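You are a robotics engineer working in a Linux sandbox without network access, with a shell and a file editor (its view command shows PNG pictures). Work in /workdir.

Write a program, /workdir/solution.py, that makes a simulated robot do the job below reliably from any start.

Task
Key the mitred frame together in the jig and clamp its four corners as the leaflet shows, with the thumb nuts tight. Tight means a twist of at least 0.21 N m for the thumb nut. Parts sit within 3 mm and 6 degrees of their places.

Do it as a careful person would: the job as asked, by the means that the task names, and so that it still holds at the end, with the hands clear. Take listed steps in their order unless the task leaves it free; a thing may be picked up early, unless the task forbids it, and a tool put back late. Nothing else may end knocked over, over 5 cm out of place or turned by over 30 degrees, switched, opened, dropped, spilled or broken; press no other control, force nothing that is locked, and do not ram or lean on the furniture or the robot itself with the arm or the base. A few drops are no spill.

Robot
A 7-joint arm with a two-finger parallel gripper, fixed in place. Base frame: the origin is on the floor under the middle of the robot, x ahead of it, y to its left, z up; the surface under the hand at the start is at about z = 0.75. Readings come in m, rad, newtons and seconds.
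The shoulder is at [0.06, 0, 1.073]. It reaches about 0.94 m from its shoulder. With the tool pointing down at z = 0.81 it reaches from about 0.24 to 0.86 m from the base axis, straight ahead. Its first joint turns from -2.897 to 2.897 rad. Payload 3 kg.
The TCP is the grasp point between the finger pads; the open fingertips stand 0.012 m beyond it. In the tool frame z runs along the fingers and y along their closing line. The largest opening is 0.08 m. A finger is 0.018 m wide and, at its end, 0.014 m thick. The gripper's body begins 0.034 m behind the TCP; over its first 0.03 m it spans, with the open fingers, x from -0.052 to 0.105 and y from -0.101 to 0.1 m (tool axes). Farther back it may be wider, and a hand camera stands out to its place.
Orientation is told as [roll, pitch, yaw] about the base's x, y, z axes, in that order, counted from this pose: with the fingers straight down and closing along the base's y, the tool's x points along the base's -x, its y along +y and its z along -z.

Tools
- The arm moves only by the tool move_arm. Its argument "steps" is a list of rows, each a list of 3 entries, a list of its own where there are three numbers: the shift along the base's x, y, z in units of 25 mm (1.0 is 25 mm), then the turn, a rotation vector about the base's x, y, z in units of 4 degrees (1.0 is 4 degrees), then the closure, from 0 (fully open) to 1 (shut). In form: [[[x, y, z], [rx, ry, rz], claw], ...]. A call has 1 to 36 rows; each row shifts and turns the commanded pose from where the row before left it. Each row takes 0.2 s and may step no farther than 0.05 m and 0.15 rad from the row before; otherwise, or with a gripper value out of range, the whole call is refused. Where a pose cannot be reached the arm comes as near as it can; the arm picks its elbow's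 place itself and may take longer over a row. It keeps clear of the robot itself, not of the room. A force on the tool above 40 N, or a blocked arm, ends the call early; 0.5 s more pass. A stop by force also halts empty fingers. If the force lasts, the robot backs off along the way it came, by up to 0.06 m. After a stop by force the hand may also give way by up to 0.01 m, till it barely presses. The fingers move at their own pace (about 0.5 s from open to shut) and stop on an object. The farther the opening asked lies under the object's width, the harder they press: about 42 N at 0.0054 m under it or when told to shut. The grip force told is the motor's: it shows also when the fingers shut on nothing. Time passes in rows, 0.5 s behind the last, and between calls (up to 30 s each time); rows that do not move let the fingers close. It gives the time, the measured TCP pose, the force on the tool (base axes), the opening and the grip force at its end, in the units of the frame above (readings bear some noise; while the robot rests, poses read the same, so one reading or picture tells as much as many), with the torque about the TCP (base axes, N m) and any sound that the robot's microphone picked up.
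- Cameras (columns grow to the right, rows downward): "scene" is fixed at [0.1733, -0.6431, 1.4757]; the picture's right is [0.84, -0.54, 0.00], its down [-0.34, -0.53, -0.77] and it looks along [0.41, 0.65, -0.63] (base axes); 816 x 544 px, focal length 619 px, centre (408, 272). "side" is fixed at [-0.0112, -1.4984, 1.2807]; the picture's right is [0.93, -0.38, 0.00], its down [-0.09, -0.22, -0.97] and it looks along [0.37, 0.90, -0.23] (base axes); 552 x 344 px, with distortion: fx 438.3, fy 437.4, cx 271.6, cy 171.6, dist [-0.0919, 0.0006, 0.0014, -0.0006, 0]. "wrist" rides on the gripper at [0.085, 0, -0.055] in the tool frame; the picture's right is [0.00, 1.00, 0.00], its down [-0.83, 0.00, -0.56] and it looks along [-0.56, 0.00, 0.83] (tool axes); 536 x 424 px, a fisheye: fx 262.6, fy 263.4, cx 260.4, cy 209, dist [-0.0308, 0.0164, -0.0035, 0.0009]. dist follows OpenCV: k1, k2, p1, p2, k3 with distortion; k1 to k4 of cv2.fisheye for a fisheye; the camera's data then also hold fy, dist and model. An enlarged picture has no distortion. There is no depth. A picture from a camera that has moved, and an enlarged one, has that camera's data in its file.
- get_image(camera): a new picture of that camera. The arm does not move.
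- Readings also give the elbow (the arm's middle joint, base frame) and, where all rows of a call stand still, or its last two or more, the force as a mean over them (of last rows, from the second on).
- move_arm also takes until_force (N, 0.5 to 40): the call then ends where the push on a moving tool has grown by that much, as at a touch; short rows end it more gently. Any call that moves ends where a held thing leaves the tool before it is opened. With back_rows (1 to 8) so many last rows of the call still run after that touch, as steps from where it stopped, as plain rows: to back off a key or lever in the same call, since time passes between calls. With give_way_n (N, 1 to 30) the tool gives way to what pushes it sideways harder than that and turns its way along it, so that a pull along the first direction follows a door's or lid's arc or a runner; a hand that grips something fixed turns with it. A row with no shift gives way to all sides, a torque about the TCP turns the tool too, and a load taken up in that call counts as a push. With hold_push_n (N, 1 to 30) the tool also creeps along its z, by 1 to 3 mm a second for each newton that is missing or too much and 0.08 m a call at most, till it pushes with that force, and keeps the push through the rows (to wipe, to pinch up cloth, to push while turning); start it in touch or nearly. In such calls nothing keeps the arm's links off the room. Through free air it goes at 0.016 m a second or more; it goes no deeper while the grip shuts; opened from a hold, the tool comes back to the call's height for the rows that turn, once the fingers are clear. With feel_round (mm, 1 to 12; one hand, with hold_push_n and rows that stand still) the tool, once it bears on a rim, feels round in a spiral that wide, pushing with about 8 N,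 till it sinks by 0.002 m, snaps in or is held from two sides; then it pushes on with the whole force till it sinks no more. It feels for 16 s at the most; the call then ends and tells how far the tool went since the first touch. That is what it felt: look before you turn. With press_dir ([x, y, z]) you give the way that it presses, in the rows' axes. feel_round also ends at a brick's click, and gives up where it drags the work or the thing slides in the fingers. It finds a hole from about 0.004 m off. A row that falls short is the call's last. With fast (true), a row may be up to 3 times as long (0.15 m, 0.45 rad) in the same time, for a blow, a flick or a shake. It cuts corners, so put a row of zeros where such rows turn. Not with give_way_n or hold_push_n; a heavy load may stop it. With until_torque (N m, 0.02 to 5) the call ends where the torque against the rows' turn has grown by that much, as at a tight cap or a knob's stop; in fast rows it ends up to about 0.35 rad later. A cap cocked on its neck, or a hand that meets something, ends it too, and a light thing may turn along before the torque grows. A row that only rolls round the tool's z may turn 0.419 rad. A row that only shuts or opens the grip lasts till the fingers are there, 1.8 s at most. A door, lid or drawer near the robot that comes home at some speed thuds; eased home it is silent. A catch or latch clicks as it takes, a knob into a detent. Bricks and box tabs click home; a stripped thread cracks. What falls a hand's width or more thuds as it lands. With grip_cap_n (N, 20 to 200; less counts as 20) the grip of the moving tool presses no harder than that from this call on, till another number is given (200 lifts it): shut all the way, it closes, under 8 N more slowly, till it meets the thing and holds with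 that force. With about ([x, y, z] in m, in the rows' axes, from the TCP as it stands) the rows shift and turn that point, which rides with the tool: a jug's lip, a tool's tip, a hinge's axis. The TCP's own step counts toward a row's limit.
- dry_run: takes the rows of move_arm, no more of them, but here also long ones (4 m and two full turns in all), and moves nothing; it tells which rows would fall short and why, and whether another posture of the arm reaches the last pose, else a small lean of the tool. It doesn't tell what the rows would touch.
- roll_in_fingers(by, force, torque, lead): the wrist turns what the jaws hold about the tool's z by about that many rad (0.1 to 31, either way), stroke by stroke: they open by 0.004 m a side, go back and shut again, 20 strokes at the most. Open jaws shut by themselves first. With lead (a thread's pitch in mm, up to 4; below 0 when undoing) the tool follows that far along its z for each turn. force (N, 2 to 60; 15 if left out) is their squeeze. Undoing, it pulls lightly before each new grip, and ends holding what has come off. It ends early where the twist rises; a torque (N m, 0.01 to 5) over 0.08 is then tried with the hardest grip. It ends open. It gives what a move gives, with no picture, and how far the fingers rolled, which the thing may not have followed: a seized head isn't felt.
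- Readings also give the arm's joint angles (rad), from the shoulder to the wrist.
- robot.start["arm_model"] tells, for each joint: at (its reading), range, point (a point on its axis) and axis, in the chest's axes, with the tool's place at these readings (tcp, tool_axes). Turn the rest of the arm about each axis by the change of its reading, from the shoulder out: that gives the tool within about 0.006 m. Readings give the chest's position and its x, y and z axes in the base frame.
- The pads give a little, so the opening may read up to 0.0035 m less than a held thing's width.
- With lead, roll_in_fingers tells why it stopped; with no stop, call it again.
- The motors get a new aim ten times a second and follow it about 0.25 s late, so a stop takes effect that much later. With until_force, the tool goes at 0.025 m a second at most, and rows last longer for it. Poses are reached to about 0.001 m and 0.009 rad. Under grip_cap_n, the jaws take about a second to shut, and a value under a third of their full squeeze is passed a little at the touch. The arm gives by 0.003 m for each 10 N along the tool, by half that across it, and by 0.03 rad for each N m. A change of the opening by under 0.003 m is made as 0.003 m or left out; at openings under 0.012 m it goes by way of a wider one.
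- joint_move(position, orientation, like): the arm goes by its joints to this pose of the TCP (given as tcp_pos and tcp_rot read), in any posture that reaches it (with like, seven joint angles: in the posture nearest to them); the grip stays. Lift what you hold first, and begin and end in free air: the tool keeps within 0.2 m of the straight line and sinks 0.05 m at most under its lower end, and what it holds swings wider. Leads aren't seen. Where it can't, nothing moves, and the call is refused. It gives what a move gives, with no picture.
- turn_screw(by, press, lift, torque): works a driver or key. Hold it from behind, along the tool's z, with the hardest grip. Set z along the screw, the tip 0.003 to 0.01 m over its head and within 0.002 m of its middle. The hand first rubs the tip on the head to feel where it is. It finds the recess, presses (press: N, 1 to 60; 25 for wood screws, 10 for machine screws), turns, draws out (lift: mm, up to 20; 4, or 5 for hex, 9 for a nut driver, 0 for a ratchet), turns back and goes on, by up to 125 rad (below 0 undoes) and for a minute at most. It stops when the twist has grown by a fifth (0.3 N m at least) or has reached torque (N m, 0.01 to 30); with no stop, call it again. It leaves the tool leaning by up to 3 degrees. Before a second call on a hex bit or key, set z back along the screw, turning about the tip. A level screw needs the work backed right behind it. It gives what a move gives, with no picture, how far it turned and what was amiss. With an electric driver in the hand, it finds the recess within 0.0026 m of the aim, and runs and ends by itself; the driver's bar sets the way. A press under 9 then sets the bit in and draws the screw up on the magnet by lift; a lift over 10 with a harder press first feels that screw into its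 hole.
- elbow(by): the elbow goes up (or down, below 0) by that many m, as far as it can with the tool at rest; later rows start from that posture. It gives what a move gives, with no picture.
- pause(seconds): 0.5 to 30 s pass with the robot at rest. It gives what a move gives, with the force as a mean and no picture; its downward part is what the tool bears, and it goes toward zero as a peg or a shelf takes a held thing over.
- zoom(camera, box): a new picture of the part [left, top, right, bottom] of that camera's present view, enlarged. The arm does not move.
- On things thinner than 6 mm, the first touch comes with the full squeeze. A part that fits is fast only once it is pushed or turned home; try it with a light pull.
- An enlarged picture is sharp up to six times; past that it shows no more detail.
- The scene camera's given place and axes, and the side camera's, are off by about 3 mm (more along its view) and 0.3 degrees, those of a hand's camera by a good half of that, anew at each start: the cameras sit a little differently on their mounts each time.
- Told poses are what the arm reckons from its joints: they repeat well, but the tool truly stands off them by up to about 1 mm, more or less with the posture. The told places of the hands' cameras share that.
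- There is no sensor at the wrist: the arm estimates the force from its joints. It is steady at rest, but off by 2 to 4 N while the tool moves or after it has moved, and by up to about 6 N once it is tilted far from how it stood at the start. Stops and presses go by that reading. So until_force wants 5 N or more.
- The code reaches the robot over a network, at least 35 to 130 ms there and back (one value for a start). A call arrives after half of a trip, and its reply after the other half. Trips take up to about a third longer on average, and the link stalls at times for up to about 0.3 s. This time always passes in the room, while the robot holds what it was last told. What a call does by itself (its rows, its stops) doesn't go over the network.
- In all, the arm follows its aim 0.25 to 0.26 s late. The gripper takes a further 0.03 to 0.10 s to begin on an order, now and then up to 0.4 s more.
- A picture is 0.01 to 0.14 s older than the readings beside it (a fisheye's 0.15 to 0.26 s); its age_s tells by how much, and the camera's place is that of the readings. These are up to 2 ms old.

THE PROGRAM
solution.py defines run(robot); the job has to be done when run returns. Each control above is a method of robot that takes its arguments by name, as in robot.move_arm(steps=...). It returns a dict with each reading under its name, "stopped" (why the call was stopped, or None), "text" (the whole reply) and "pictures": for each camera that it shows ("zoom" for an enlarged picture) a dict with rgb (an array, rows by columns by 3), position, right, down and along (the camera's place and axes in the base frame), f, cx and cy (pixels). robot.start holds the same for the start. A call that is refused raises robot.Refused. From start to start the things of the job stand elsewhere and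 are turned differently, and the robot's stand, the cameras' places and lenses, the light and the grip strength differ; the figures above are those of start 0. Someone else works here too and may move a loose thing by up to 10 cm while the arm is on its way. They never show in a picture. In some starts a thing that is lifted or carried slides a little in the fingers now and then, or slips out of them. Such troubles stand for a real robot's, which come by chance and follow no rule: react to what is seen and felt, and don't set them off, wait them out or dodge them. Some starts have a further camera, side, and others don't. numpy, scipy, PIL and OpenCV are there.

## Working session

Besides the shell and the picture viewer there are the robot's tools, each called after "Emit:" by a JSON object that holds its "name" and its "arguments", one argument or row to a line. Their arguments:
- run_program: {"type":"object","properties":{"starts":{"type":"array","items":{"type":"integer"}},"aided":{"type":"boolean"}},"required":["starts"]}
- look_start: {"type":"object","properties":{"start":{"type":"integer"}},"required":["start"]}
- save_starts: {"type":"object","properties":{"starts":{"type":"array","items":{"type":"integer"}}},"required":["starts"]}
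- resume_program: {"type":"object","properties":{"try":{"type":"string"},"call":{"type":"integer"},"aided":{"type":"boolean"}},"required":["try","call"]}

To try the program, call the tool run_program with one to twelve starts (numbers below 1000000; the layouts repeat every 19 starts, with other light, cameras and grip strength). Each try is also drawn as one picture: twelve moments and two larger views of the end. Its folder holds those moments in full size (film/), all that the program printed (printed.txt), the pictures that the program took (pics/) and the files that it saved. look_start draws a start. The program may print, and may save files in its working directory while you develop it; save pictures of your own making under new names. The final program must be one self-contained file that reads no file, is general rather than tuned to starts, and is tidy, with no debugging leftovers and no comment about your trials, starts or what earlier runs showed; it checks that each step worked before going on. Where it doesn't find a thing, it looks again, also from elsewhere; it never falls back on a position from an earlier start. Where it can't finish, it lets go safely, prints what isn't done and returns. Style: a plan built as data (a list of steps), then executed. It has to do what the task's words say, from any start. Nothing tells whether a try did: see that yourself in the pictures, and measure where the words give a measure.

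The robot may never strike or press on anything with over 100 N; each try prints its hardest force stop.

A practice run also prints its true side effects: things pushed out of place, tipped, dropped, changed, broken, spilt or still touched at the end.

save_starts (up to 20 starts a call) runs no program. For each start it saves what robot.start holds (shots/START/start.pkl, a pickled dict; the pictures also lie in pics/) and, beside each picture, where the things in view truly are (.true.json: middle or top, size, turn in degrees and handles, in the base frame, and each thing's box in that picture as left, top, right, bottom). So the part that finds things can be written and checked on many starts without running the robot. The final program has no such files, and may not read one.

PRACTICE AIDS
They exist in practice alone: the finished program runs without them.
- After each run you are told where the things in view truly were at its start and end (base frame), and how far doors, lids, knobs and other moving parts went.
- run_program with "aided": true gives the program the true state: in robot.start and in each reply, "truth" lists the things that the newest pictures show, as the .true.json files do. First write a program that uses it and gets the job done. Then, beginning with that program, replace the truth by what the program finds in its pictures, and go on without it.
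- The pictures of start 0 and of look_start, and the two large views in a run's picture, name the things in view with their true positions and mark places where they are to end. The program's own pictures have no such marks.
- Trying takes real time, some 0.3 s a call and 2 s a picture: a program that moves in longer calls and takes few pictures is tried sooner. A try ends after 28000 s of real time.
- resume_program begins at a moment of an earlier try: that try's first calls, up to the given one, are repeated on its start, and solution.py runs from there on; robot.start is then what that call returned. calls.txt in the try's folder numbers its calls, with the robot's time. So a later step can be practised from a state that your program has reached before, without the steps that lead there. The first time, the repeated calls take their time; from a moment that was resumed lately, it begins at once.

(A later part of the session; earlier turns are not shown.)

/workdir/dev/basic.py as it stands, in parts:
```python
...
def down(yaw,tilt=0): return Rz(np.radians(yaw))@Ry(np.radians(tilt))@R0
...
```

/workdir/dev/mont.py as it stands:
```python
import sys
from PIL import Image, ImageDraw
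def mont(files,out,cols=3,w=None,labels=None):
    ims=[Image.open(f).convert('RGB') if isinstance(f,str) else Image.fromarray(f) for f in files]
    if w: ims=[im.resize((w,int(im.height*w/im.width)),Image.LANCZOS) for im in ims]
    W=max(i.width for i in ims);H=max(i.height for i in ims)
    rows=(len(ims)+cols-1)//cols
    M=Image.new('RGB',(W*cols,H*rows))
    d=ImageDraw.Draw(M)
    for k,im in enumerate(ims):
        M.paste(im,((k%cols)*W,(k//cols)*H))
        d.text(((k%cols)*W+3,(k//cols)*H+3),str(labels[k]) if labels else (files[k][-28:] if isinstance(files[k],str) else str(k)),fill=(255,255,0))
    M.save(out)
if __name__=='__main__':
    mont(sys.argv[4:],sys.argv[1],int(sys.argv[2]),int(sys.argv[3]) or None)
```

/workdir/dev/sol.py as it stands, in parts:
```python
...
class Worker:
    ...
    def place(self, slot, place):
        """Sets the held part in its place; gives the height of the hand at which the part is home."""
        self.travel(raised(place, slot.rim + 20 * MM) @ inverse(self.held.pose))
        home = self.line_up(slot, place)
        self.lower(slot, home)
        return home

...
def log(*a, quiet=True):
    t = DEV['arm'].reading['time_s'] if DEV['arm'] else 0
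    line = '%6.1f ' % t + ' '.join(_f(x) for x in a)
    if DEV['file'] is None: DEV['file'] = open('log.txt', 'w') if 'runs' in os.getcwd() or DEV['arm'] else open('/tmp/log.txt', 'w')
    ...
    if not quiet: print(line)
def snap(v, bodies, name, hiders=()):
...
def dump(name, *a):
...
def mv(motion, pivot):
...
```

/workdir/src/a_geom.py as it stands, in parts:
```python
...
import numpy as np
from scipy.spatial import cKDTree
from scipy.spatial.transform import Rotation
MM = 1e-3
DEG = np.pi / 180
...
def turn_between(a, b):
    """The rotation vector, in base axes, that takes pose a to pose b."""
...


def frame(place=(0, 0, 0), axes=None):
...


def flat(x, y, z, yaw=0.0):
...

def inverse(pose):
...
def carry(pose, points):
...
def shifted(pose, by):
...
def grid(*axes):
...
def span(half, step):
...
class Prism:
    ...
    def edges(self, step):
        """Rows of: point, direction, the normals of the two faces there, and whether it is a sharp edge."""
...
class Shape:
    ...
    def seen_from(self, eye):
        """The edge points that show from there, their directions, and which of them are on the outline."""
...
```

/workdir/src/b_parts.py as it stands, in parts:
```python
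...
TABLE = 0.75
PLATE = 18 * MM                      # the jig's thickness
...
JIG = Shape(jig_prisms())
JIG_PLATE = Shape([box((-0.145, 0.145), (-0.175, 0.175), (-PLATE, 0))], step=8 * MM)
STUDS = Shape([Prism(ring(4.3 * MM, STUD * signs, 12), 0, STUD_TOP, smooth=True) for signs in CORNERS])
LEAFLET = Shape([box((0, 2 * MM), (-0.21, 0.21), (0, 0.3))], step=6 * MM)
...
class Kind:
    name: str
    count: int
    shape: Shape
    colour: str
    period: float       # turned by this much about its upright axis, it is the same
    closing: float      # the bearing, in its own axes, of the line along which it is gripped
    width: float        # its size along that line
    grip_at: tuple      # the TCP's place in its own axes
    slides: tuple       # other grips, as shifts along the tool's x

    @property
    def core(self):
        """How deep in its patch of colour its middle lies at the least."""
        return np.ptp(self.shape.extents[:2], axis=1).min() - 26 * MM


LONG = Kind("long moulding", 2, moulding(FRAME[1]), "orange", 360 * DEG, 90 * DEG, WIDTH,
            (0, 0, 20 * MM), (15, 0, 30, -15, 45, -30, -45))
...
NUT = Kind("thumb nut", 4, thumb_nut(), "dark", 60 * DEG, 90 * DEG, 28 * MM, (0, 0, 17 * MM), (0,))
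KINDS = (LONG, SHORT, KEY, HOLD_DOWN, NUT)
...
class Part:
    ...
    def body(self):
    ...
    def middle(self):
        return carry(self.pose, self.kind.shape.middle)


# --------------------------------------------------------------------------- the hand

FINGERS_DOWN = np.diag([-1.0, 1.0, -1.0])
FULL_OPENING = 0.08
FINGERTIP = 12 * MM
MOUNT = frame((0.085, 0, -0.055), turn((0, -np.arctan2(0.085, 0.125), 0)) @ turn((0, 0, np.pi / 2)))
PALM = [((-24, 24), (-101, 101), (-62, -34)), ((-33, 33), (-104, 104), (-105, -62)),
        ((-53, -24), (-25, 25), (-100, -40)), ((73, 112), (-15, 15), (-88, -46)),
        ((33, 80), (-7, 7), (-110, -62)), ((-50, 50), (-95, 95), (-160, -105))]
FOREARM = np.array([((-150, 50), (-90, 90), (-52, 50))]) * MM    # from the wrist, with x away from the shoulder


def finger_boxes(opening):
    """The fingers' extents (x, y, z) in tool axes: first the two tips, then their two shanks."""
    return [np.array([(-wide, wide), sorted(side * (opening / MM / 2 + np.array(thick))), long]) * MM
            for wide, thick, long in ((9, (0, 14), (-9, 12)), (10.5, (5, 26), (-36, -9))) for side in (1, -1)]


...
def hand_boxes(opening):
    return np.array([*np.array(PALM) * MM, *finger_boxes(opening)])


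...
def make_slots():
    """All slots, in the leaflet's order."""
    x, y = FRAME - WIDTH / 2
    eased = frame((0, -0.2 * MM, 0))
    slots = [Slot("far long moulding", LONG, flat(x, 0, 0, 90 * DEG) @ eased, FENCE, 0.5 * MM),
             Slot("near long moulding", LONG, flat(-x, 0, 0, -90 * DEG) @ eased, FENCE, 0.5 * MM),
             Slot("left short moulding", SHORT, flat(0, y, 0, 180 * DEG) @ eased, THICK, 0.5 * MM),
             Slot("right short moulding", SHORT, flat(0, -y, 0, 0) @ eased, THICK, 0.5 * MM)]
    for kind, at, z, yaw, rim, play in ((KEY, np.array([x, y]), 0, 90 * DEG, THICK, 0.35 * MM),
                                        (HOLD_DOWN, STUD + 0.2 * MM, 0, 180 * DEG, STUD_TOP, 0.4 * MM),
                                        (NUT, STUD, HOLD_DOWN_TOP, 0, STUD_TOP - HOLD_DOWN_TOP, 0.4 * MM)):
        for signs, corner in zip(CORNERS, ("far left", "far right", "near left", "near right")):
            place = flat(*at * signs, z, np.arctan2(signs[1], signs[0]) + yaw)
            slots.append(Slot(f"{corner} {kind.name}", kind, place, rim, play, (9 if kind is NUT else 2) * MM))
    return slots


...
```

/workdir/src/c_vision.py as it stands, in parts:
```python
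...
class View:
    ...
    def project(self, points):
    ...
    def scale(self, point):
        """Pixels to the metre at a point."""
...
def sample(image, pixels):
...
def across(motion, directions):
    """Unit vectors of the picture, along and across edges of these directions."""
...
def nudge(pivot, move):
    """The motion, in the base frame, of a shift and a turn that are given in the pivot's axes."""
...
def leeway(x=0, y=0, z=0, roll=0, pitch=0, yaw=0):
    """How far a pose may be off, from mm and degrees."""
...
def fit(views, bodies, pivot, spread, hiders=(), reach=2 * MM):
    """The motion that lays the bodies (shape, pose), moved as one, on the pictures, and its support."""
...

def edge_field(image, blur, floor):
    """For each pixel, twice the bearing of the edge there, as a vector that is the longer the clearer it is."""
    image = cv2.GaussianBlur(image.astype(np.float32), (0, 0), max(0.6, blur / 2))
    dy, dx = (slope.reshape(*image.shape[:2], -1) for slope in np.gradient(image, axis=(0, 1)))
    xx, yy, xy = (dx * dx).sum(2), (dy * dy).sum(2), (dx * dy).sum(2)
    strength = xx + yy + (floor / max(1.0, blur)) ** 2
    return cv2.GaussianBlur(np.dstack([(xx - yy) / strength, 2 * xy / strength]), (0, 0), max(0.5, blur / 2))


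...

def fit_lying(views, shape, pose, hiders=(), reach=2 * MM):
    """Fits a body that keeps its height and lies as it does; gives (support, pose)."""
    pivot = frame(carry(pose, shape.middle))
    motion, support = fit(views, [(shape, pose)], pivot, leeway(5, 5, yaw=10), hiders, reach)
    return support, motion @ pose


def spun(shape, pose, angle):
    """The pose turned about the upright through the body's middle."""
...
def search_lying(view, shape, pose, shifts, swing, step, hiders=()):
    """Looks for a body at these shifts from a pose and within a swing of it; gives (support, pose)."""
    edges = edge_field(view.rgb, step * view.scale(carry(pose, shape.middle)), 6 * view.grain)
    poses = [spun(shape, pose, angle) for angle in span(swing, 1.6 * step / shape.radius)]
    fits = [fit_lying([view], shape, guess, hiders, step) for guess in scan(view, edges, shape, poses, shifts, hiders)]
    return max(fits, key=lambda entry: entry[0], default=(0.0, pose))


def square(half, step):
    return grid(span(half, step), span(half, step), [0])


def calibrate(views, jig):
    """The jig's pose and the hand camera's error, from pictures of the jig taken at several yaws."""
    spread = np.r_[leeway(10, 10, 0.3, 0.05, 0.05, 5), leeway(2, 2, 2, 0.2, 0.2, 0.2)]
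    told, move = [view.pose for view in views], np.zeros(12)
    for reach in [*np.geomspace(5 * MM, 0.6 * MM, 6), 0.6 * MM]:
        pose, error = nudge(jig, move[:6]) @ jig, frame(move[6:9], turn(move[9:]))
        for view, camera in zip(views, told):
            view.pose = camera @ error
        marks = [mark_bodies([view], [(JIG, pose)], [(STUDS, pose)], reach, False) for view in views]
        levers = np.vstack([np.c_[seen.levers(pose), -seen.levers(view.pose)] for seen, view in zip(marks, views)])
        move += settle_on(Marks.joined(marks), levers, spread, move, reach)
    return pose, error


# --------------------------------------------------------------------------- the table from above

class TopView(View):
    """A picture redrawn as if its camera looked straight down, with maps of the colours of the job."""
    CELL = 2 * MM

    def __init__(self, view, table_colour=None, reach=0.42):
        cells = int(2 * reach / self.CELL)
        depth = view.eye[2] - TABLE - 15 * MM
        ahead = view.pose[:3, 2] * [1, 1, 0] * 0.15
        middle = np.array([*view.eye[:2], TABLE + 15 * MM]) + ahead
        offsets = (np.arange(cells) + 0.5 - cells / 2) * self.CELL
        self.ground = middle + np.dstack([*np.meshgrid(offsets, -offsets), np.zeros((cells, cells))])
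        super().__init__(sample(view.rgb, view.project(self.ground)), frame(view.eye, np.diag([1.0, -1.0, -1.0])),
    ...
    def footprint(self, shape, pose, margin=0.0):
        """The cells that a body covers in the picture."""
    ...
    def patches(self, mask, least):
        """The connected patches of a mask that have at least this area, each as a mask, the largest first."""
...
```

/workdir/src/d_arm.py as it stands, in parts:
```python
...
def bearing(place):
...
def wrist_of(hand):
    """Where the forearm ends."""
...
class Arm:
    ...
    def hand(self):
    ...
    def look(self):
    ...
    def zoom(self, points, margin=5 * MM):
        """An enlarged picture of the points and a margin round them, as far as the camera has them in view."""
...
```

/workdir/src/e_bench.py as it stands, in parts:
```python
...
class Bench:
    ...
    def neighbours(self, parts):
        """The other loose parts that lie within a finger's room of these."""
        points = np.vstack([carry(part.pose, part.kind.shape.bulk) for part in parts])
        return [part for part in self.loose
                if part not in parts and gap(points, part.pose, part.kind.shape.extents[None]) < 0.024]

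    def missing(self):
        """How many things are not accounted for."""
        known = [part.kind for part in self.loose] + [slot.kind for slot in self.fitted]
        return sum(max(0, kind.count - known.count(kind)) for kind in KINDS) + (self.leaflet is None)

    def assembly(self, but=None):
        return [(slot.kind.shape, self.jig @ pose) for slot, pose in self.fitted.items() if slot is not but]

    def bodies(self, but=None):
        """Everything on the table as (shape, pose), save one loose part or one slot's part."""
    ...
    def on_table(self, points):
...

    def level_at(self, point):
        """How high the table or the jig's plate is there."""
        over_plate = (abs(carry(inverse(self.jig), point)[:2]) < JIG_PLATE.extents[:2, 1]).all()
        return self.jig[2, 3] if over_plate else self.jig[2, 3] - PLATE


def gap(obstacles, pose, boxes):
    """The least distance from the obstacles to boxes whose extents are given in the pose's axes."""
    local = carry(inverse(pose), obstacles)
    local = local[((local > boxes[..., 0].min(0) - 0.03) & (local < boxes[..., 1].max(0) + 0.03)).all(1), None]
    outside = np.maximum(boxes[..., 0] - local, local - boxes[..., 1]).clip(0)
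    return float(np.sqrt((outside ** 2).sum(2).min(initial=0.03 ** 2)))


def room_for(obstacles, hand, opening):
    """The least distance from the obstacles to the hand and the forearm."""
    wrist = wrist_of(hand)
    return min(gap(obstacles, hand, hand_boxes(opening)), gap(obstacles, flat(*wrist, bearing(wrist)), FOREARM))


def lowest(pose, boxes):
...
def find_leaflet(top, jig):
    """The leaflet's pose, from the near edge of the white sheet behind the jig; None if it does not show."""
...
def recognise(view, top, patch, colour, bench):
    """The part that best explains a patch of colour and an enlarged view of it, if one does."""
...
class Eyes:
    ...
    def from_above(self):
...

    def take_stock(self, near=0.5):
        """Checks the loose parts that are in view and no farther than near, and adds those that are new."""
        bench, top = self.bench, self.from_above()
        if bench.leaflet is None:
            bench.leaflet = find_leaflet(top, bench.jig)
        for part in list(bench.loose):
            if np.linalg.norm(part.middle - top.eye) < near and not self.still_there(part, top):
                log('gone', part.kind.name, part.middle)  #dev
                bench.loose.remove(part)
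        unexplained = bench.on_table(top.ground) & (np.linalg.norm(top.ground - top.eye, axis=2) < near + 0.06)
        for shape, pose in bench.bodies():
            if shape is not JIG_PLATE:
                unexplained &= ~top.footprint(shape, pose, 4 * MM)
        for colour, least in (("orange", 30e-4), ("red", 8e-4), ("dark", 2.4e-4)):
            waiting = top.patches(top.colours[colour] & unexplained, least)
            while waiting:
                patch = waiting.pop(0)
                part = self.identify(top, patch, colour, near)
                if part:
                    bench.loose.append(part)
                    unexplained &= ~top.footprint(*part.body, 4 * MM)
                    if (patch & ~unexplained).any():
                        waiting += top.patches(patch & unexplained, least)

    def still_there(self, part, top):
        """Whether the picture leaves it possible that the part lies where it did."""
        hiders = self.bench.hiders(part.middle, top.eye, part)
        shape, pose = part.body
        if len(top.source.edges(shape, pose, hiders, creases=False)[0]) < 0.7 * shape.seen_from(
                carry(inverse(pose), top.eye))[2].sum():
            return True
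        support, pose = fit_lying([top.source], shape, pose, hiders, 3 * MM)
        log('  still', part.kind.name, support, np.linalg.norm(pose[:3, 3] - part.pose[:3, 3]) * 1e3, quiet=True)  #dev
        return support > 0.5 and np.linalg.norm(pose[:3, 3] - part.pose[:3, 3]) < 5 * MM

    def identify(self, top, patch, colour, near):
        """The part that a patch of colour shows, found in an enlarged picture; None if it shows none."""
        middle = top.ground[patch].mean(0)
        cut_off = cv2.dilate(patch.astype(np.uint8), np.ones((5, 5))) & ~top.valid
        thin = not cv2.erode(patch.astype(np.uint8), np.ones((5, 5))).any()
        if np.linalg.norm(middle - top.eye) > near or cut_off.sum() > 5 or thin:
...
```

```bash
cd /workdir; grep " check \| sight \|lowered\|felt\|miss " runs/018_start3/log.txt | cut -c1-110 | sed -n '22,95p'; ls runs/018_start3/snaps | grep "check\|sight" | tr '\n' ' '
```

```text
 134.2  sight jig 0.89 [1.33 -0.98 -0.41|0.2 -0.2 2.8]
 134.2   miss 1.194 [0.18,0.48,0.34,0.,0.,-7.49]
 135.5  sight jig 0.87 [1.03 -1.06 -0.23|0.2 -0.1 3.2]
 135.5   miss 0.516 [-0.4302,-0.1554,-0.3645,0.,0.,1.0988]
 137.8  lowered left short moulding -0.336 [-1.7, 0.3, 0.9] True
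 140.7  check left short moulding jig 0.88 part 0.85 [-0.24 0.03 -0.00|0.0 -0.0 -1.4]
 159.2  sight jig 0.66 [0.52 1.64 -0.57|-0.1 0.1 12.2]
 159.2   miss 3.746 [0.39,3.03,-14.45,0.,0.,7.53]
 160.6  sight jig 0.61 [0.66 1.48 -0.38|-0.0 0.1 3.0]
 160.6   miss 0.323 [0.18,-0.17,0.23,0.,0.,-1.25]
 162.5  lowered right short moulding 11.765 [0.3, -0.1, -1.3] True
 169.2  felt right short moulding -0.135 0]] stopped in row 2: it sank and bears again, or is held from two si
 171.7  check right short moulding jig 0.85 part 0.81 [-0.19 -0.42 0.00|-0.0 -0.0 -0.5]
 185.6  sight jig 0.85 [-0.03 0.88 0.27|-0.1 0.1 4.8]
 185.6   miss 0.604 [-0.49,0.21,-14.25,0.,0.,5.95]
 187.1  sight jig 0.89 [-0.03 1.03 0.36|0.0 -0.0 1.8]
 187.1   miss 0.388 [-0.3,-0.09,0.3,0.,0.,-5.19]
 188.6  sight jig 0.89 [-0.24 0.87 0.36|-0.0 0.0 2.2]
 188.6   miss 0.291 [-0.24,-0.01,-0.78,0.,0.,-3.35]
 190.2  lowered far left butterfly key 16.881 [-1.4, 0.4, 2.6] True
 193.6  felt far left butterfly key -1.119 0]] stopped in row 2: it sank and bears again, or is held from two 
 196.5  check far left butterfly key jig 0.89 part 0.87 [-1.00 -0.20 -0.00|-0.0 -0.0 0.2]
 211.9  sight jig 0.73 [-1.02 1.03 0.21|-0.1 -0.1 1.9]
 211.9   miss 1.713 [-1.37,-0.85,-15.52,-10.59,-6.27,5.57]
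 213.4  sight jig 0.72 [-1.59 1.20 0.26|-0.0 -0.2 0.1]
 213.4   miss 0.698 [-0.05,-0.57,0.3,0.,0.,-8.91]
 215.0  sight jig 0.78 [-1.08 0.92 0.26|-0.1 -0.1 3.6]
 215.0   miss 0.350 [0.22,-0.22,0.18,0.,0.,3.62]
 216.6  lowered far right butterfly key 17.317 [-0.8, 0.5, -0.1] True
 219.4  felt far right butterfly key -0.383 0]] stopped in row 2: it sank and bears again, or is held from two
 221.9  check far right butterfly key jig 0.75 part 0.79 [0.32 -0.65 -0.00|0.0 -0.0 16.0]
 240.2  sight jig 0.66 [0.31 -1.65 -0.50|-0.1 -0.1 0.9]
 240.2   miss 2.595 [-2.48,-0.6,-14.62,0.,0.,3.59]
 241.7  sight jig 0.64 [0.43 -1.82 -0.53|-0.0 -0.1 0.6]
 241.7   miss 0.665 [0.24,0.59,0.46,0.,0.,-2.33]
 243.3  sight jig 0.65 [0.47 -1.65 -0.70|-0.1 -0.1 0.7]
 243.3   miss 0.566 [-0.46,-0.24,-0.62,0.,0.,-4.01]
 244.8  sight jig 0.63 [0.68 -1.60 -0.58|-0.1 -0.1 0.8]
 244.8   miss 0.535 [-0.41,-0.25,0.4,0.,0.,5.12]
 247.4  lowered near left butterfly key -0.203 [-2.3, 0.4, 0.9] True
 249.9  check near left butterfly key jig 0.63 part 0.83 [-0.32 0.46 -0.00|0.0 -0.0 -8.7]
 286.9  sight jig 0.78 [-1.62 -0.69 -0.06|-0.1 -0.0 2.7]
 286.9   miss 3.112 [-2.79,1.12,-15.21,0.,0.,-8.63]
 288.6  sight jig 0.75 [-1.53 -0.44 -0.21|-0.2 0.0 5.4]
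 288.6   miss 0.625 [0.32,-0.47,-0.18,0.,0.,5.45]
 290.6  sight jig 0.75 [-1.58 -0.42 0.06|-0.1 -0.1 5.7]
 290.6   miss 0.372 [-0.28,0.16,-0.19,0.,0.,-4.24]
 293.3  lowered near right butterfly key 0.094 [-0.9, 1.3, -1.3] True
 295.8  check near right butterfly key jig 0.73 part 0.89 [0.33 -0.40 -0.00|-0.0 -0.0 -7.8]
 314.9  sight jig 0.78 [0.55 -0.43 -0.04|0.1 -0.0 7.5]
 314.9   miss 1.216 [-0.92,-0.47,-15.56,0.,0.,6.71]
 316.5  sight jig 0.78 [0.63 -0.66 0.09|0.1 0.0 7.8]
 316.5   miss 0.501 [0.33,-0.34,0.53,0.,0.,-1.45]
 318.1  sight jig 0.79 [0.74 -0.51 -0.01|0.1 0.0 7.2]
 318.1   miss 0.614 [-0.44,0.27,-0.37,0.,0.,-2.23]
 319.7  sight jig 0.80 [0.62 -0.35 0.11|0.1 0.0 7.1]
 319.7   miss 0.749 [-0.5,0.29,0.75,0.,0.,6.31]
 322.6  lowered far left hold-down 19.249 [-1.7, 0.5, 1.1] True
 326.2  felt far left hold-down -0.851 0]] stopped in row 2: it sank and bears again, or is held from two side
 328.8  check far left hold-down jig 0.78 part 0.92 [-1.49 1.40 -0.00|0.0 -0.0 -7.6]
 343.1  sight jig 0.79 [2.96 1.43 -1.47|0.4 0.7 1.7]
 343.1   miss 3.633 [-3.29,0.92,-15.36,0.,0.,5.78]
 345.0  sight jig 0.78 [0.16 1.47 -0.51|0.1 0.3 -0.6]
 345.0   miss 2.492 [1.66,-1.68,0.73,0.,0.,-5.89]
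 346.8  sight jig 0.75 [-0.58 1.43 -0.43|0.1 0.3 0.0]
 346.8   miss 1.071 [0.63,-0.71,0.3,0.,0.,-5.31]
 348.6  sight jig 0.78 [-0.20 1.38 -0.28|0.1 0.2 -0.1]
 348.6   miss 0.582 [0.24,-0.42,0.43,0.,0.,3.08]
 350.5  lowered far right hold-down 39.374 [-1.8, -0.8, 1.0] True
 355.2  felt far right hold-down 19.374 0]] stopped in row 2: it sank and bears again, or is held from two sid
 358.0  sight jig 0.81 [2.92 1.41 -1.32|0.3 0.7 2.2]
 358.0   miss 3.570 [-3.45,0.53,-15.59,0.,0.,-2.69]
 360.0  sight jig 0.75 [-0.43 1.46 -0.29|0.1 0.2 -0.2]
 360.0   miss 3.060 [1.76,-2.4,0.55,0.,0.,3.11]
019_00069_sight.jpg 020_00070_sight.jpg 021_00072_sight.jpg 022_00073_sight.jpg 023_00093_check.jpg 025_00108_sight.jpg 026_00110_sight.jpg 027_00111_sight.jpg 028_00116_check.jpg 030_00132_sight.jpg 031_00134_sight.jpg 032_00135_sight.jpg 033_00140_check.jpg 035_00159_sight.jpg 036_00160_sight.jpg 037_00171_check.jpg 039_00185_sight.jpg 040_00187_sight.jpg 041_00188_sight.jpg 042_00196_check.jpg 044_00211_sight.jpg 045_00213_sight.jpg 046_00215_sight.jpg 047_00221_check.jpg 049_00240_sight.jpg 050_00241_sight.jpg 051_00243_sight.jpg 052_00244_sight.jpg 053_00249_check.jpg 056_00286_sight.jpg 057_00288_sight.jpg 058_00290_sight.jpg 059_00295_check.jpg 061_00314_sight.jpg 062_00316_sight.jpg 063_00318_sight.jpg 064_00319_sight.jpg 065_00328_check.jpg 067_00343_sight.jpg 068_00345_sight.jpg 069_00346_sight.jpg 070_00348_sight.jpg 071_00358_sight.jpg 072_00360_sight.jpg 073_00361_sight.jpg 074_00363_sight.jpg 075_00371_sight.jpg 076_00373_sight.jpg 077_00375_sight.jpg 078_00377_sight.jpg 079_00387_sight.jpg 080_00389_sight.jpg 081_00391_sight.jpg 082_00393_sight.jpg 083_00406_check.jpg 085_00423_sight.jpg 086_00425_sight.jpg 087_00427_sight.jpg 088_00437_check.jpg 094_00494_sight.jpg 095_00497_sight.jpg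 096_00499_sight.jpg 097_00501_sight.jpg 098_00508_check.jpg 100_00526_sight.jpg 101_00528_sight.jpg 102_00531_sight.jpg 103_00676_check.jpg 105_00694_sight.jpg 106_00696_sight.jpg 107_00810_check.jpg 109_00830_sight.jpg 110_00832_sight.jpg 111_00834_sight.jpg 112_00836_sight.jpg 113_00838_sight.jpg 114_00956_check.jpg 117_00995_sight.jpg 118_00997_sight.jpg 119_01129_check.jpg 
```

```bash
cd /workdir; S=runs/018_start3/snaps; dev/py dev/mont.py viz/m.png 3 0 $S/052_00244_sight.jpg $S/064_00319_sight.jpg $S/065_00328_check.jpg $S/067_00343_sight.jpg $S/070_00348_sight.jpg $S/103_00676_check.jpg; grep -h "check.*nut" runs/018_start3/log.txt
```

```text
 508.7 checkpoint 401 screw on the far left thumb nut real 497.233
 676.6  check far left thumb nut jig 0.76 part 0.96 [1.61 1.25 0.00|-0.0 -0.0 14.6]
 676.6 checkpoint 477 screw on the far right thumb nut real 652.437
 810.1  check far right thumb nut jig 0.62 part 0.98 [1.35 0.56 -0.00|0.0 -0.0 26.6]
 810.1 checkpoint 548 screw on the near left thumb nut real 780.545
 956.9  check near left thumb nut jig 0.72 part 0.93 [0.41 1.47 0.00|0.0 -0.0 7.1]
 956.9 checkpoint 628 screw on the near right thumb nut real 908.693
1129.4  check near right thumb nut jig 0.78 part 0.96 [0.30 0.41 0.00|-0.0 -0.0 12.3]
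```

View /workdir/viz/m.png

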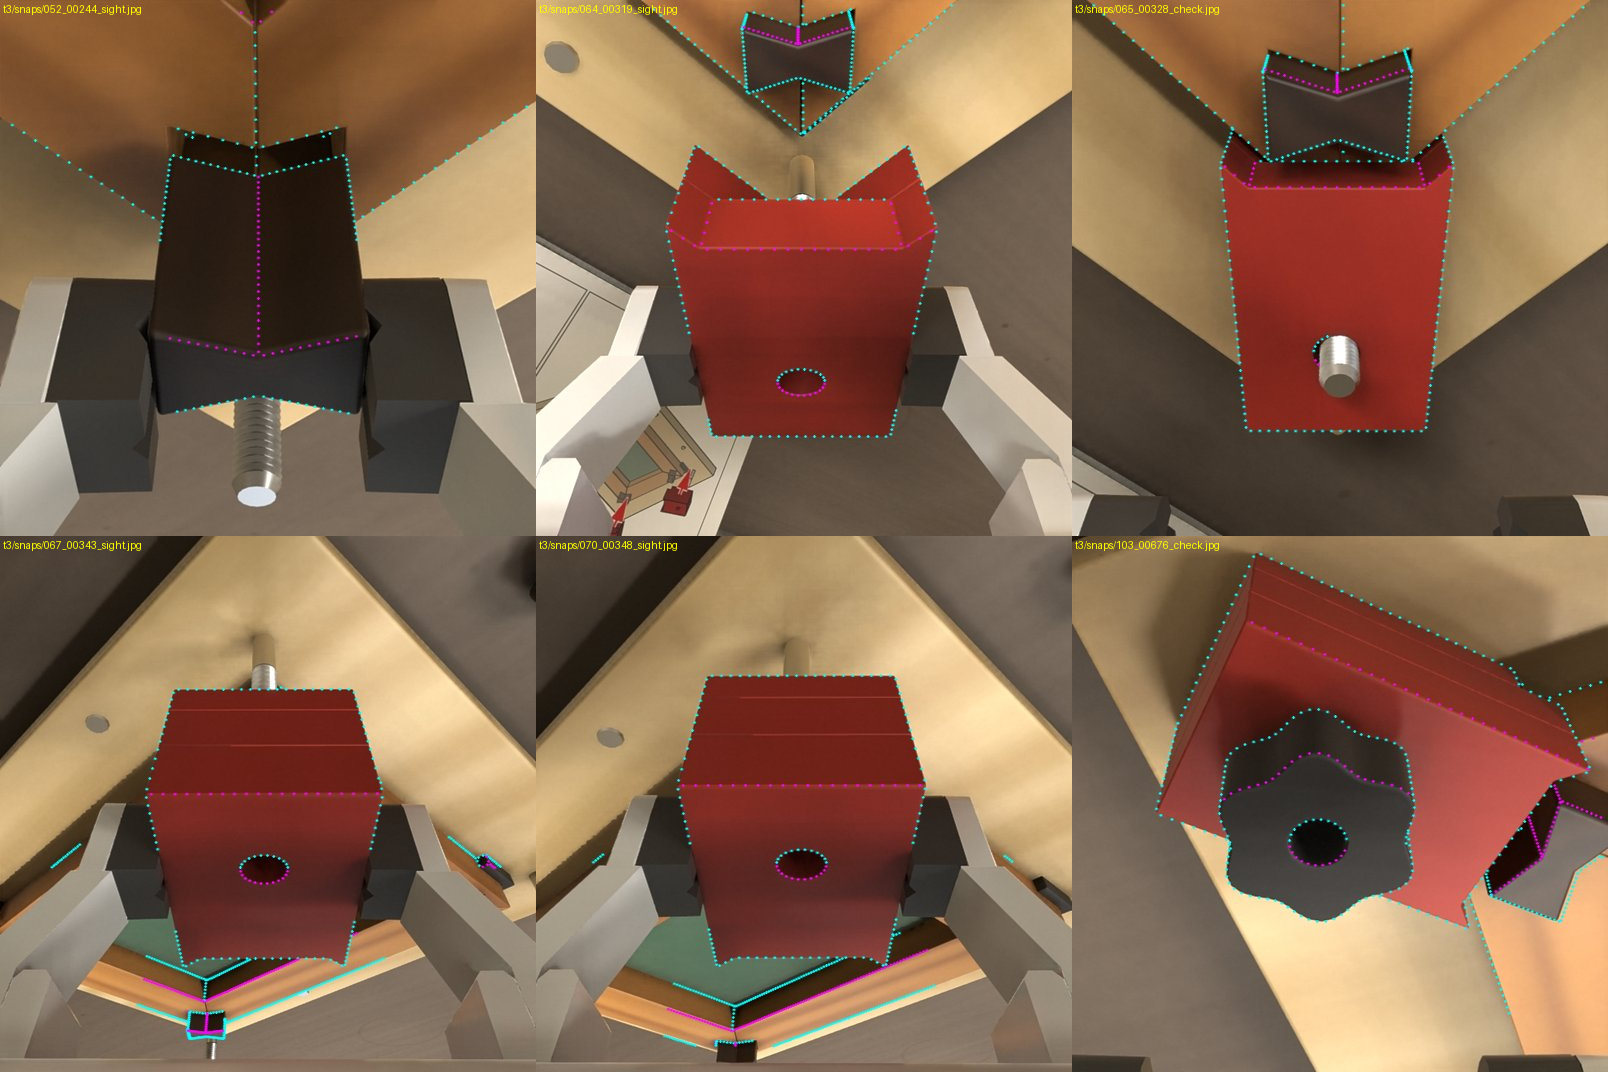

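```bash
cd /workdir; rm -rf /tmp/src_bak2; cp -r src /tmp/src_bak2; python3 - <<'E'
import re
def sub(f, a, b, n=1):
    s=open(f).read()
    assert s.count(a)>=1, (f,a)
    assert n!=1 or s.count(a)==1, (f,a,s.count(a))
    open(f,'w').write(s.replace(a,b))
def cut(f, a, b, new):
    s=open(f).read(); i=s.index(a); j=s.index(b,i) if b else len(s)
    open(f,'w').write(s[:i]+new+s[j:])

# ---------------- vision: multi-view scan, free search
V='src/c_vision.py'
cut(V,'def edge_field(','def fit_lying(','''def edge_field(view, point, step):
    """For each pixel, twice the bearing of the edge there, as a vector that is the longer the clearer it is.

    It is blurred so that a search in such steps, near that point, misses no edge."""
    blur = step * view.scale(point)
    image = cv2.GaussianBlur(view.rgb.astype(np.float32), (0, 0), max(0.6, blur / 2))
    dy, dx = np.gradient(image, axis=(0, 1))
    xx, yy, xy = (dx * dx).sum(2), (dy * dy).sum(2), (dx * dy).sum(2)
    strength = xx + yy + (6 * view.grain / max(1.0, blur)) ** 2
    return cv2.GaussianBlur(np.dstack([(xx - yy) / strength, 2 * xy / strength]), (0, 0), max(0.5, blur / 2))


def scan(views, shape, poses, shifts, step, hiders=(), best=3):
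    """Tries each pose at each shift against the pictures' edges; gives the best poses, each at its best shift."""
    fields = [edge_field(view, carry(poses[0], shape.middle), step) for view in views]
    found = []
    for pose in poses:
        scores, count = np.zeros(len(shifts)), 0
        for view, field in zip(views, fields):
            points, directions, _ = view.edges(shape, pose, hiders, most=30 + 60 // len(views), creases=False)
            if len(points) >= 15:
                x, y = across(view.motion(points)[1], directions)[1].T
                there = sample(field, view.project(points + shifts[:, None]))
                scores += np.einsum("snk,nk->s", there, np.c_[x * x - y * y, 2 * x * y])
                count += len(points)
        if count:
            found.append((scores.max() / count, shifted(pose, shifts[scores.argmax()])))
    return [pose for _, pose in sorted(found, key=lambda entry: -entry[0])[:best]]


''')
cut(V,'    edges = edge_field(view.rgb, step','def square(','''    poses = [spun(shape, pose, angle) for angle in span(swing, 1.6 * step / shape.radius)]
    fits = [fit_lying([view], shape, guess, hiders, step) for guess in scan([view], shape, poses, shifts, step, hiders)]
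    return max(fits, key=lambda entry: entry[0], default=(0.0, pose))


def fit_freely(views, shape, pose, hiders, reach):
    """Fits a body that may shift and turn every way; gives (support, pose)."""
    swing = 5 * MM / shape.radius / DEG
    motion, support = fit(views, [(shape, pose)], pose @ frame(shape.middle), leeway(4, 4, 4, 12, swing, swing),
                          hiders, reach)
    return support, motion @ pose


def attitudes(kind):
    """Rotations that cover all the ways in which a part can lie."""
    step = np.pi / 2 / max(6, round(kind.shape.radius / (7 * MM)))
    yaws = np.arange(0, 6.28, step)
    angles = [(yaw, tilt, spin)
              for tilt in np.arange(0, np.pi / (2 if kind.two_sided else 1) + step / 2, step)
              for spin in np.linspace(0, kind.period, max(1, round(kind.period * np.sin(tilt) / step)), endpoint=False)
              for yaw in yaws]
    return Rotation.from_euler("ZYZ", angles).as_matrix()


def search_freely(views, kind, blob, middles, step, hiders):
    """Looks for a part, lying in any way, that fills a blob and has one of these middles; gives (support, pose)."""
    shape, axes, middle = kind.shape, attitudes(kind), blob.mean(0)
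    misfit = np.linalg.norm(axes @ np.cov(shape.bulk.T) @ axes.transpose(0, 2, 1) - np.cov(blob.T), axis=(1, 2))
    poses = [frame(middle, attitude) @ frame(-shape.middle) for attitude in axes[np.argsort(misfit)[:1400]]]
    fits = [fit_freely(views, shape, guess, hiders, 1.3 * step)
            for guess in scan(views, shape, poses, middles - middle, step, hiders, best=20)]
    fits = [fit_freely(views, shape, pose, hiders, 2 * MM) for _, pose in sorted(fits, key=lambda entry: -entry[0])[:4]]
    return max(fits, key=lambda entry: entry[0], default=(0.0, poses[0]))


''')
open(V,'a').write('''

def carve(tops, masks, spot, size, step):
    """The blob in space, near a spot, that the masks of several views agree on, and where its middle may be."""
    sides, heights = span(size + 0.04, step), np.arange(TABLE + 4 * MM, TABLE + 0.085, step)
    cells = grid(sides + spot[0], sides + spot[1], heights).reshape(len(sides), len(sides), -1, 3)
    votes = np.zeros(cells.shape[:3])
    for top, mask in zip(tops, masks):
        mask = cv2.morphologyEx(mask.astype(np.float32), cv2.MORPH_CLOSE, np.ones((5, 5)))
        votes += sample(mask, top.project(cells.reshape(len(sides), -1, 3))).reshape(votes.shape)
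    if votes.max() < 1.9:
        return None
    labels, _ = ndimage.label(votes > votes.max() - 0.6)
    blob = cells[labels == 1 + np.bincount(labels.ravel(), minlength=2)[1:].argmax()]
    near = cells[votes > votes.max() - 1.6]
    return (blob, near[np.argsort(np.linalg.norm(near - blob.mean(0), axis=1))[:900]]) if len(blob) > 12 else None
''')
sub('src/a_geom.py','from scipy.spatial import cKDTree','from scipy import ndimage\nfrom scipy.spatial import cKDTree')

P='src/b_parts.py'
sub(P,'''    @property
    def core(self):''','''    @property
    def two_sided(self):
        """Whether it is the same upside down."""
        return len(self.shape.solids) == 1

    @property
    def core(self):''')
sub(P,'''        return carry(self.pose, self.kind.shape.middle)

''','''        return carry(self.pose, self.kind.shape.middle)

    @property
    def bulk(self):
        return carry(self.pose, self.kind.shape.bulk)

''')
sub(P,'def finger_boxes','PALM_BOXES_MARK\ndef finger_boxes'); sub(P,'PALM_BOXES_MARK\n','')
cut(P,'PALM = [','FOREARM =','''PALM = np.array([((-24, 24), (-101, 101), (-62, -34)), ((-33, 33), (-104, 104), (-105, -62)),
                 ((-53, -24), (-25, 25), (-100, -40)), ((73, 112), (-15, 15), (-88, -46)),
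                 ((33, 80), (-7, 7), (-110, -62)), ((-50, 50), (-95, 95), (-160, -105))]) * MM
''')
sub(P,'np.array([*np.array(PALM) * MM, *finger_boxes(opening)])','np.array([*PALM, *finger_boxes(opening)])')
sub(P,'STUD + 0.2 * MM','STUD + 0.4 * MM')

# ---------------- bench and eyes
B='src/e_bench.py'
sub(B,'np.vstack([carry(part.pose, part.kind.shape.bulk) for part in parts])','np.vstack([part.bulk for part in parts])')
cut(B,'    def missing(self):','    def assembly(','''    def lacking(self):
        """The kinds of the parts that are not accounted for, one for each."""
        known = [part.kind for part in self.loose] + [slot.kind for slot in self.fitted]
        return [kind for kind in KINDS for _ in range(kind.count - known.count(kind))]

    def missing(self):
        """How many things are not accounted for."""
        return len(self.lacking()) + (self.leaflet is None)

''')
cut(B,'    def level_at(','def gap(','''    def over_plate(self, point):
        return (abs(carry(inverse(self.jig), point)[:2]) < JIG_PLATE.extents[:2, 1]).all()

    def level_at(self, point):
        """How high the table or the jig's plate is there."""
        return self.jig[2, 3] - (0 if self.over_plate(point) else PLATE)

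    def stands(self, part):
        """Whether a part is known to be upright on the table or the plate."""
        return part.pose[2, 2] > 1 - 1e-5 and abs(part.pose[2, 3] - self.level_at(part.middle)) < 0.5 * MM

    def unexplained(self, top, colour):
        """Where a view from above has a colour that nothing known accounts for."""
        mask = top.colours[colour] & self.on_table(top.ground)
        known = [(LEAFLET, self.leaflet)] if self.leaflet is not None else []
        known += [(STUDS, self.jig), *self.assembly(), *(part.body for part in self.loose)]
        for shape, pose in known:
            if not any(kind.shape is shape and kind.colour != colour for kind in KINDS):
                mask = mask & ~top.footprint(shape, pose, 4 * MM)
        return mask


''')
sub(B,'''    """The least distance from the obstacles to the hand and the forearm."""
    wrist = wrist_of(hand)
    return min(gap(obstacles, hand, hand_boxes(opening)), gap(obstacles, flat(*wrist, bearing(wrist)), FOREARM))
''','''    """The least distance from the table and the obstacles to the hand and the forearm."""
    wrist, boxes = wrist_of(hand), hand_boxes(opening)
    return min(lowest(hand, boxes) - TABLE, gap(obstacles, hand, boxes),
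               gap(obstacles, flat(*wrist, bearing(wrist)), FOREARM))
''')
cut(B,'    def take_stock(',None,'''    def take_stock(self, near=0.5):
        """Checks the loose parts in view that are no farther than near, and adds new ones that stand upright.

        Gives the spot and the colour of each patch that is left unexplained."""
        bench, top = self.bench, self.from_above()
        if bench.leaflet is None:
            bench.leaflet = find_leaflet(top, bench.jig)
        for part in list(bench.loose):
            if np.linalg.norm(part.middle - top.eye) < near:
                self.still_there(part, top.source)
        close, oddities = np.linalg.norm(top.ground - top.eye, axis=2) < near + 0.06, []
        for colour, least in (("orange", 12e-4), ("red", 6e-4), ("dark", 2e-4)):
            waiting = top.patches(bench.unexplained(top, colour) & close, least)
            while waiting:
                patch = waiting.pop(0)
                part = self.identify(top, patch, colour, near)
                if part is None:
                    oddities.append((top.ground[patch].mean(0), colour))
                    continue
                bench.loose.append(part)
                rest = patch & bench.unexplained(top, colour)
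                if rest.sum() < patch.sum():
                    waiting += top.patches(rest, least)
        return oddities

    def still_there(self, part, view):
        """Whether a picture leaves it possible that a loose part lies where it did; if not, it is struck off."""
        hiders = self.bench.hiders(part.middle, view.eye, part)
        shape, pose = part.body
        outline = shape.seen_from(carry(inverse(pose), view.eye))[2].sum()
        if len(view.edges(shape, pose, hiders, creases=False)[0]) > 0.6 * outline:
            support, found = fit_lying([view], shape, pose, hiders, 3 * MM)
            log('  still', part.kind.name, support, np.linalg.norm(found[:3, 3] - pose[:3, 3]) * 1e3)  #dev
            if support < 0.5 or np.linalg.norm(carry(found, shape.middle) - part.middle) > 5 * MM:
                log('gone', part.kind.name, part.middle, support)  #dev
                self.bench.loose.remove(part)
        return part in self.bench.loose

    def identify(self, top, patch, colour, near):
        """The upright part that a patch of colour shows, found in an enlarged picture; None if it shows none."""
        middle = top.ground[patch].mean(0)
        cut_off = cv2.dilate(patch.astype(np.uint8), np.ones((5, 5))) & ~top.valid
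        thin = not cv2.erode(patch.astype(np.uint8), np.ones((5, 5))).any()
        if np.linalg.norm(middle - top.eye) > near or cut_off.sum() > 5 or thin:
            return None
        view = self.arm.zoom(top.ground[patch], 15 * MM)
        return recognise(view, top, patch, colour, self.bench)

    def pin_down(self, part):
        """Measures a loose part from close by; tells whether it is there, and strikes it off if not."""
        shape, pose = part.body
        view = self.arm.zoom(carry(pose, shape.corners), 8 * MM) if shape.radius < 0.05 else self.arm.look()
        hiders = self.bench.hiders(part.middle, view.eye, part)
        part.support, part.pose = search_lying(view, shape, pose, square(4 * MM, MM), 3 * DEG, MM, hiders)
        log('pin', part.kind.name, part.support, mv(part.pose @ inverse(pose), pose))  #dev
        snap(view, [part.body], 'pin', hiders)  #dev
        if part.support < 0.6:
            self.bench.loose.remove(part)
        return part in self.bench.loose

    def find_held(self, view, part):
        """The pose of the part in the hand. If it has slid, its pose in the hand's axes is set right too."""
        shape, pose = part.kind.shape, view.hand @ part.pose
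        motion, part.support = fit([view], [(shape, pose)], view.hand, leeway(3, 1, 0.4, 0.3, 0.5, 1), reach=2.5 * MM)
        log(' held %.2f' % part.support, part.kind.name, mv(motion, view.hand), 'w', view.opening * 1e3)  #dev
        if part.support > 0.7:
            return motion @ pose
        dump('held', view, KINDS.index(part.kind), part.pose, self.bench)  #dev
        found = motion @ pose
        poses = [nudge(view.hand, leeway(pitch=angle / DEG)) @ pose for angle in span(0.5, 1.6 * MM / shape.radius)]
        shifts = grid(span(12 * MM, MM), [0], np.arange(-2, 13, 2) * MM) @ view.hand[:3, :3].T
        to_beat = part.support + 0.1
        for guess in scan([view], shape, poses, shifts, MM):
            motion, support = fit([view], [(shape, guess)], view.hand, leeway(3, 1, 3, 0.3, 3, 1))
            log('  slid? %.2f' % support, mv(motion @ guess @ inverse(pose), view.hand))  #dev
            if support > to_beat:
                found, part.support, to_beat = motion @ guess, support, support
                part.pose = inverse(view.hand) @ found
        return found

    def in_place(self, slot):
        """Whether a new picture shows a fitted part in its place."""
        bench, shape = self.bench, slot.kind.shape
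        pose = bench.jig @ bench.fitted[slot]
        views = [self.arm.look()]
        if shape.radius < 0.05:
            views.append(self.arm.zoom(carry(pose, shape.corners), 25 * MM))
        others, studs = [(JIG, bench.jig), *bench.assembly(but=slot)], (STUDS, bench.jig)
        shift, seen = fit(views, others, pose, leeway(1.5, 1.5, 0.4, 0.03, 0.03, 0.3), [(shape, pose), studs])
        hiders, pose = [(body, shift @ at) for body, at in [*others, studs]], shift @ pose
        support, found = fit_lying(views, shape, pose, hiders)
        log(' check', slot.name, 'jig %.2f' % seen, 'part %.2f' % support, mv(found @ inverse(pose), pose))  #dev
        snap(views[-1], [(shape, found), *hiders[:-1]], 'check', hiders[-1:])  #dev
        off = np.linalg.norm(carry(found, shape.middle) - carry(pose, shape.middle))
        return support > 0.55 and off < 2.5 * MM and (slot.kind is NUT or abs(turn_between(pose, found)[2]) < 5 * DEG)


def make_out(tops, views, spot, kinds, bench):
    """The part of one of these kinds that lies in any way near a spot, from views from several sides; or None."""
    size = max(kind.shape.radius for kind in kinds)
    step = (3 if size < 0.03 else 4) * MM
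    carved = carve(tops, [bench.unexplained(top, kinds[0].colour) for top in tops], spot, size, step)
    if carved is None:
        return None
    hiders = [body for body in bench.bodies() if body[0] not in (JIG, LEAFLET)
              and gap(carved[0], body[1], body[0].extents[None]) < 0.025]
    found = [Part(kind, *search_freely(views, kind, *carved, step, hiders)[::-1]) for kind in kinds]
    best = max(found, key=lambda part: part.support)
    log('make out', best.kind.name, best.support, best.middle, 'up', best.pose[2, :3], 'blob', len(carved[0]), carved[0].mean(0), quiet=False)  #dev
    for view in views: snap(view, [best.body], 'stray_%.2f' % best.support, hiders)  #dev
    return best if best.support > 0.62 else None
''')
E
```

```text
(no output)
```

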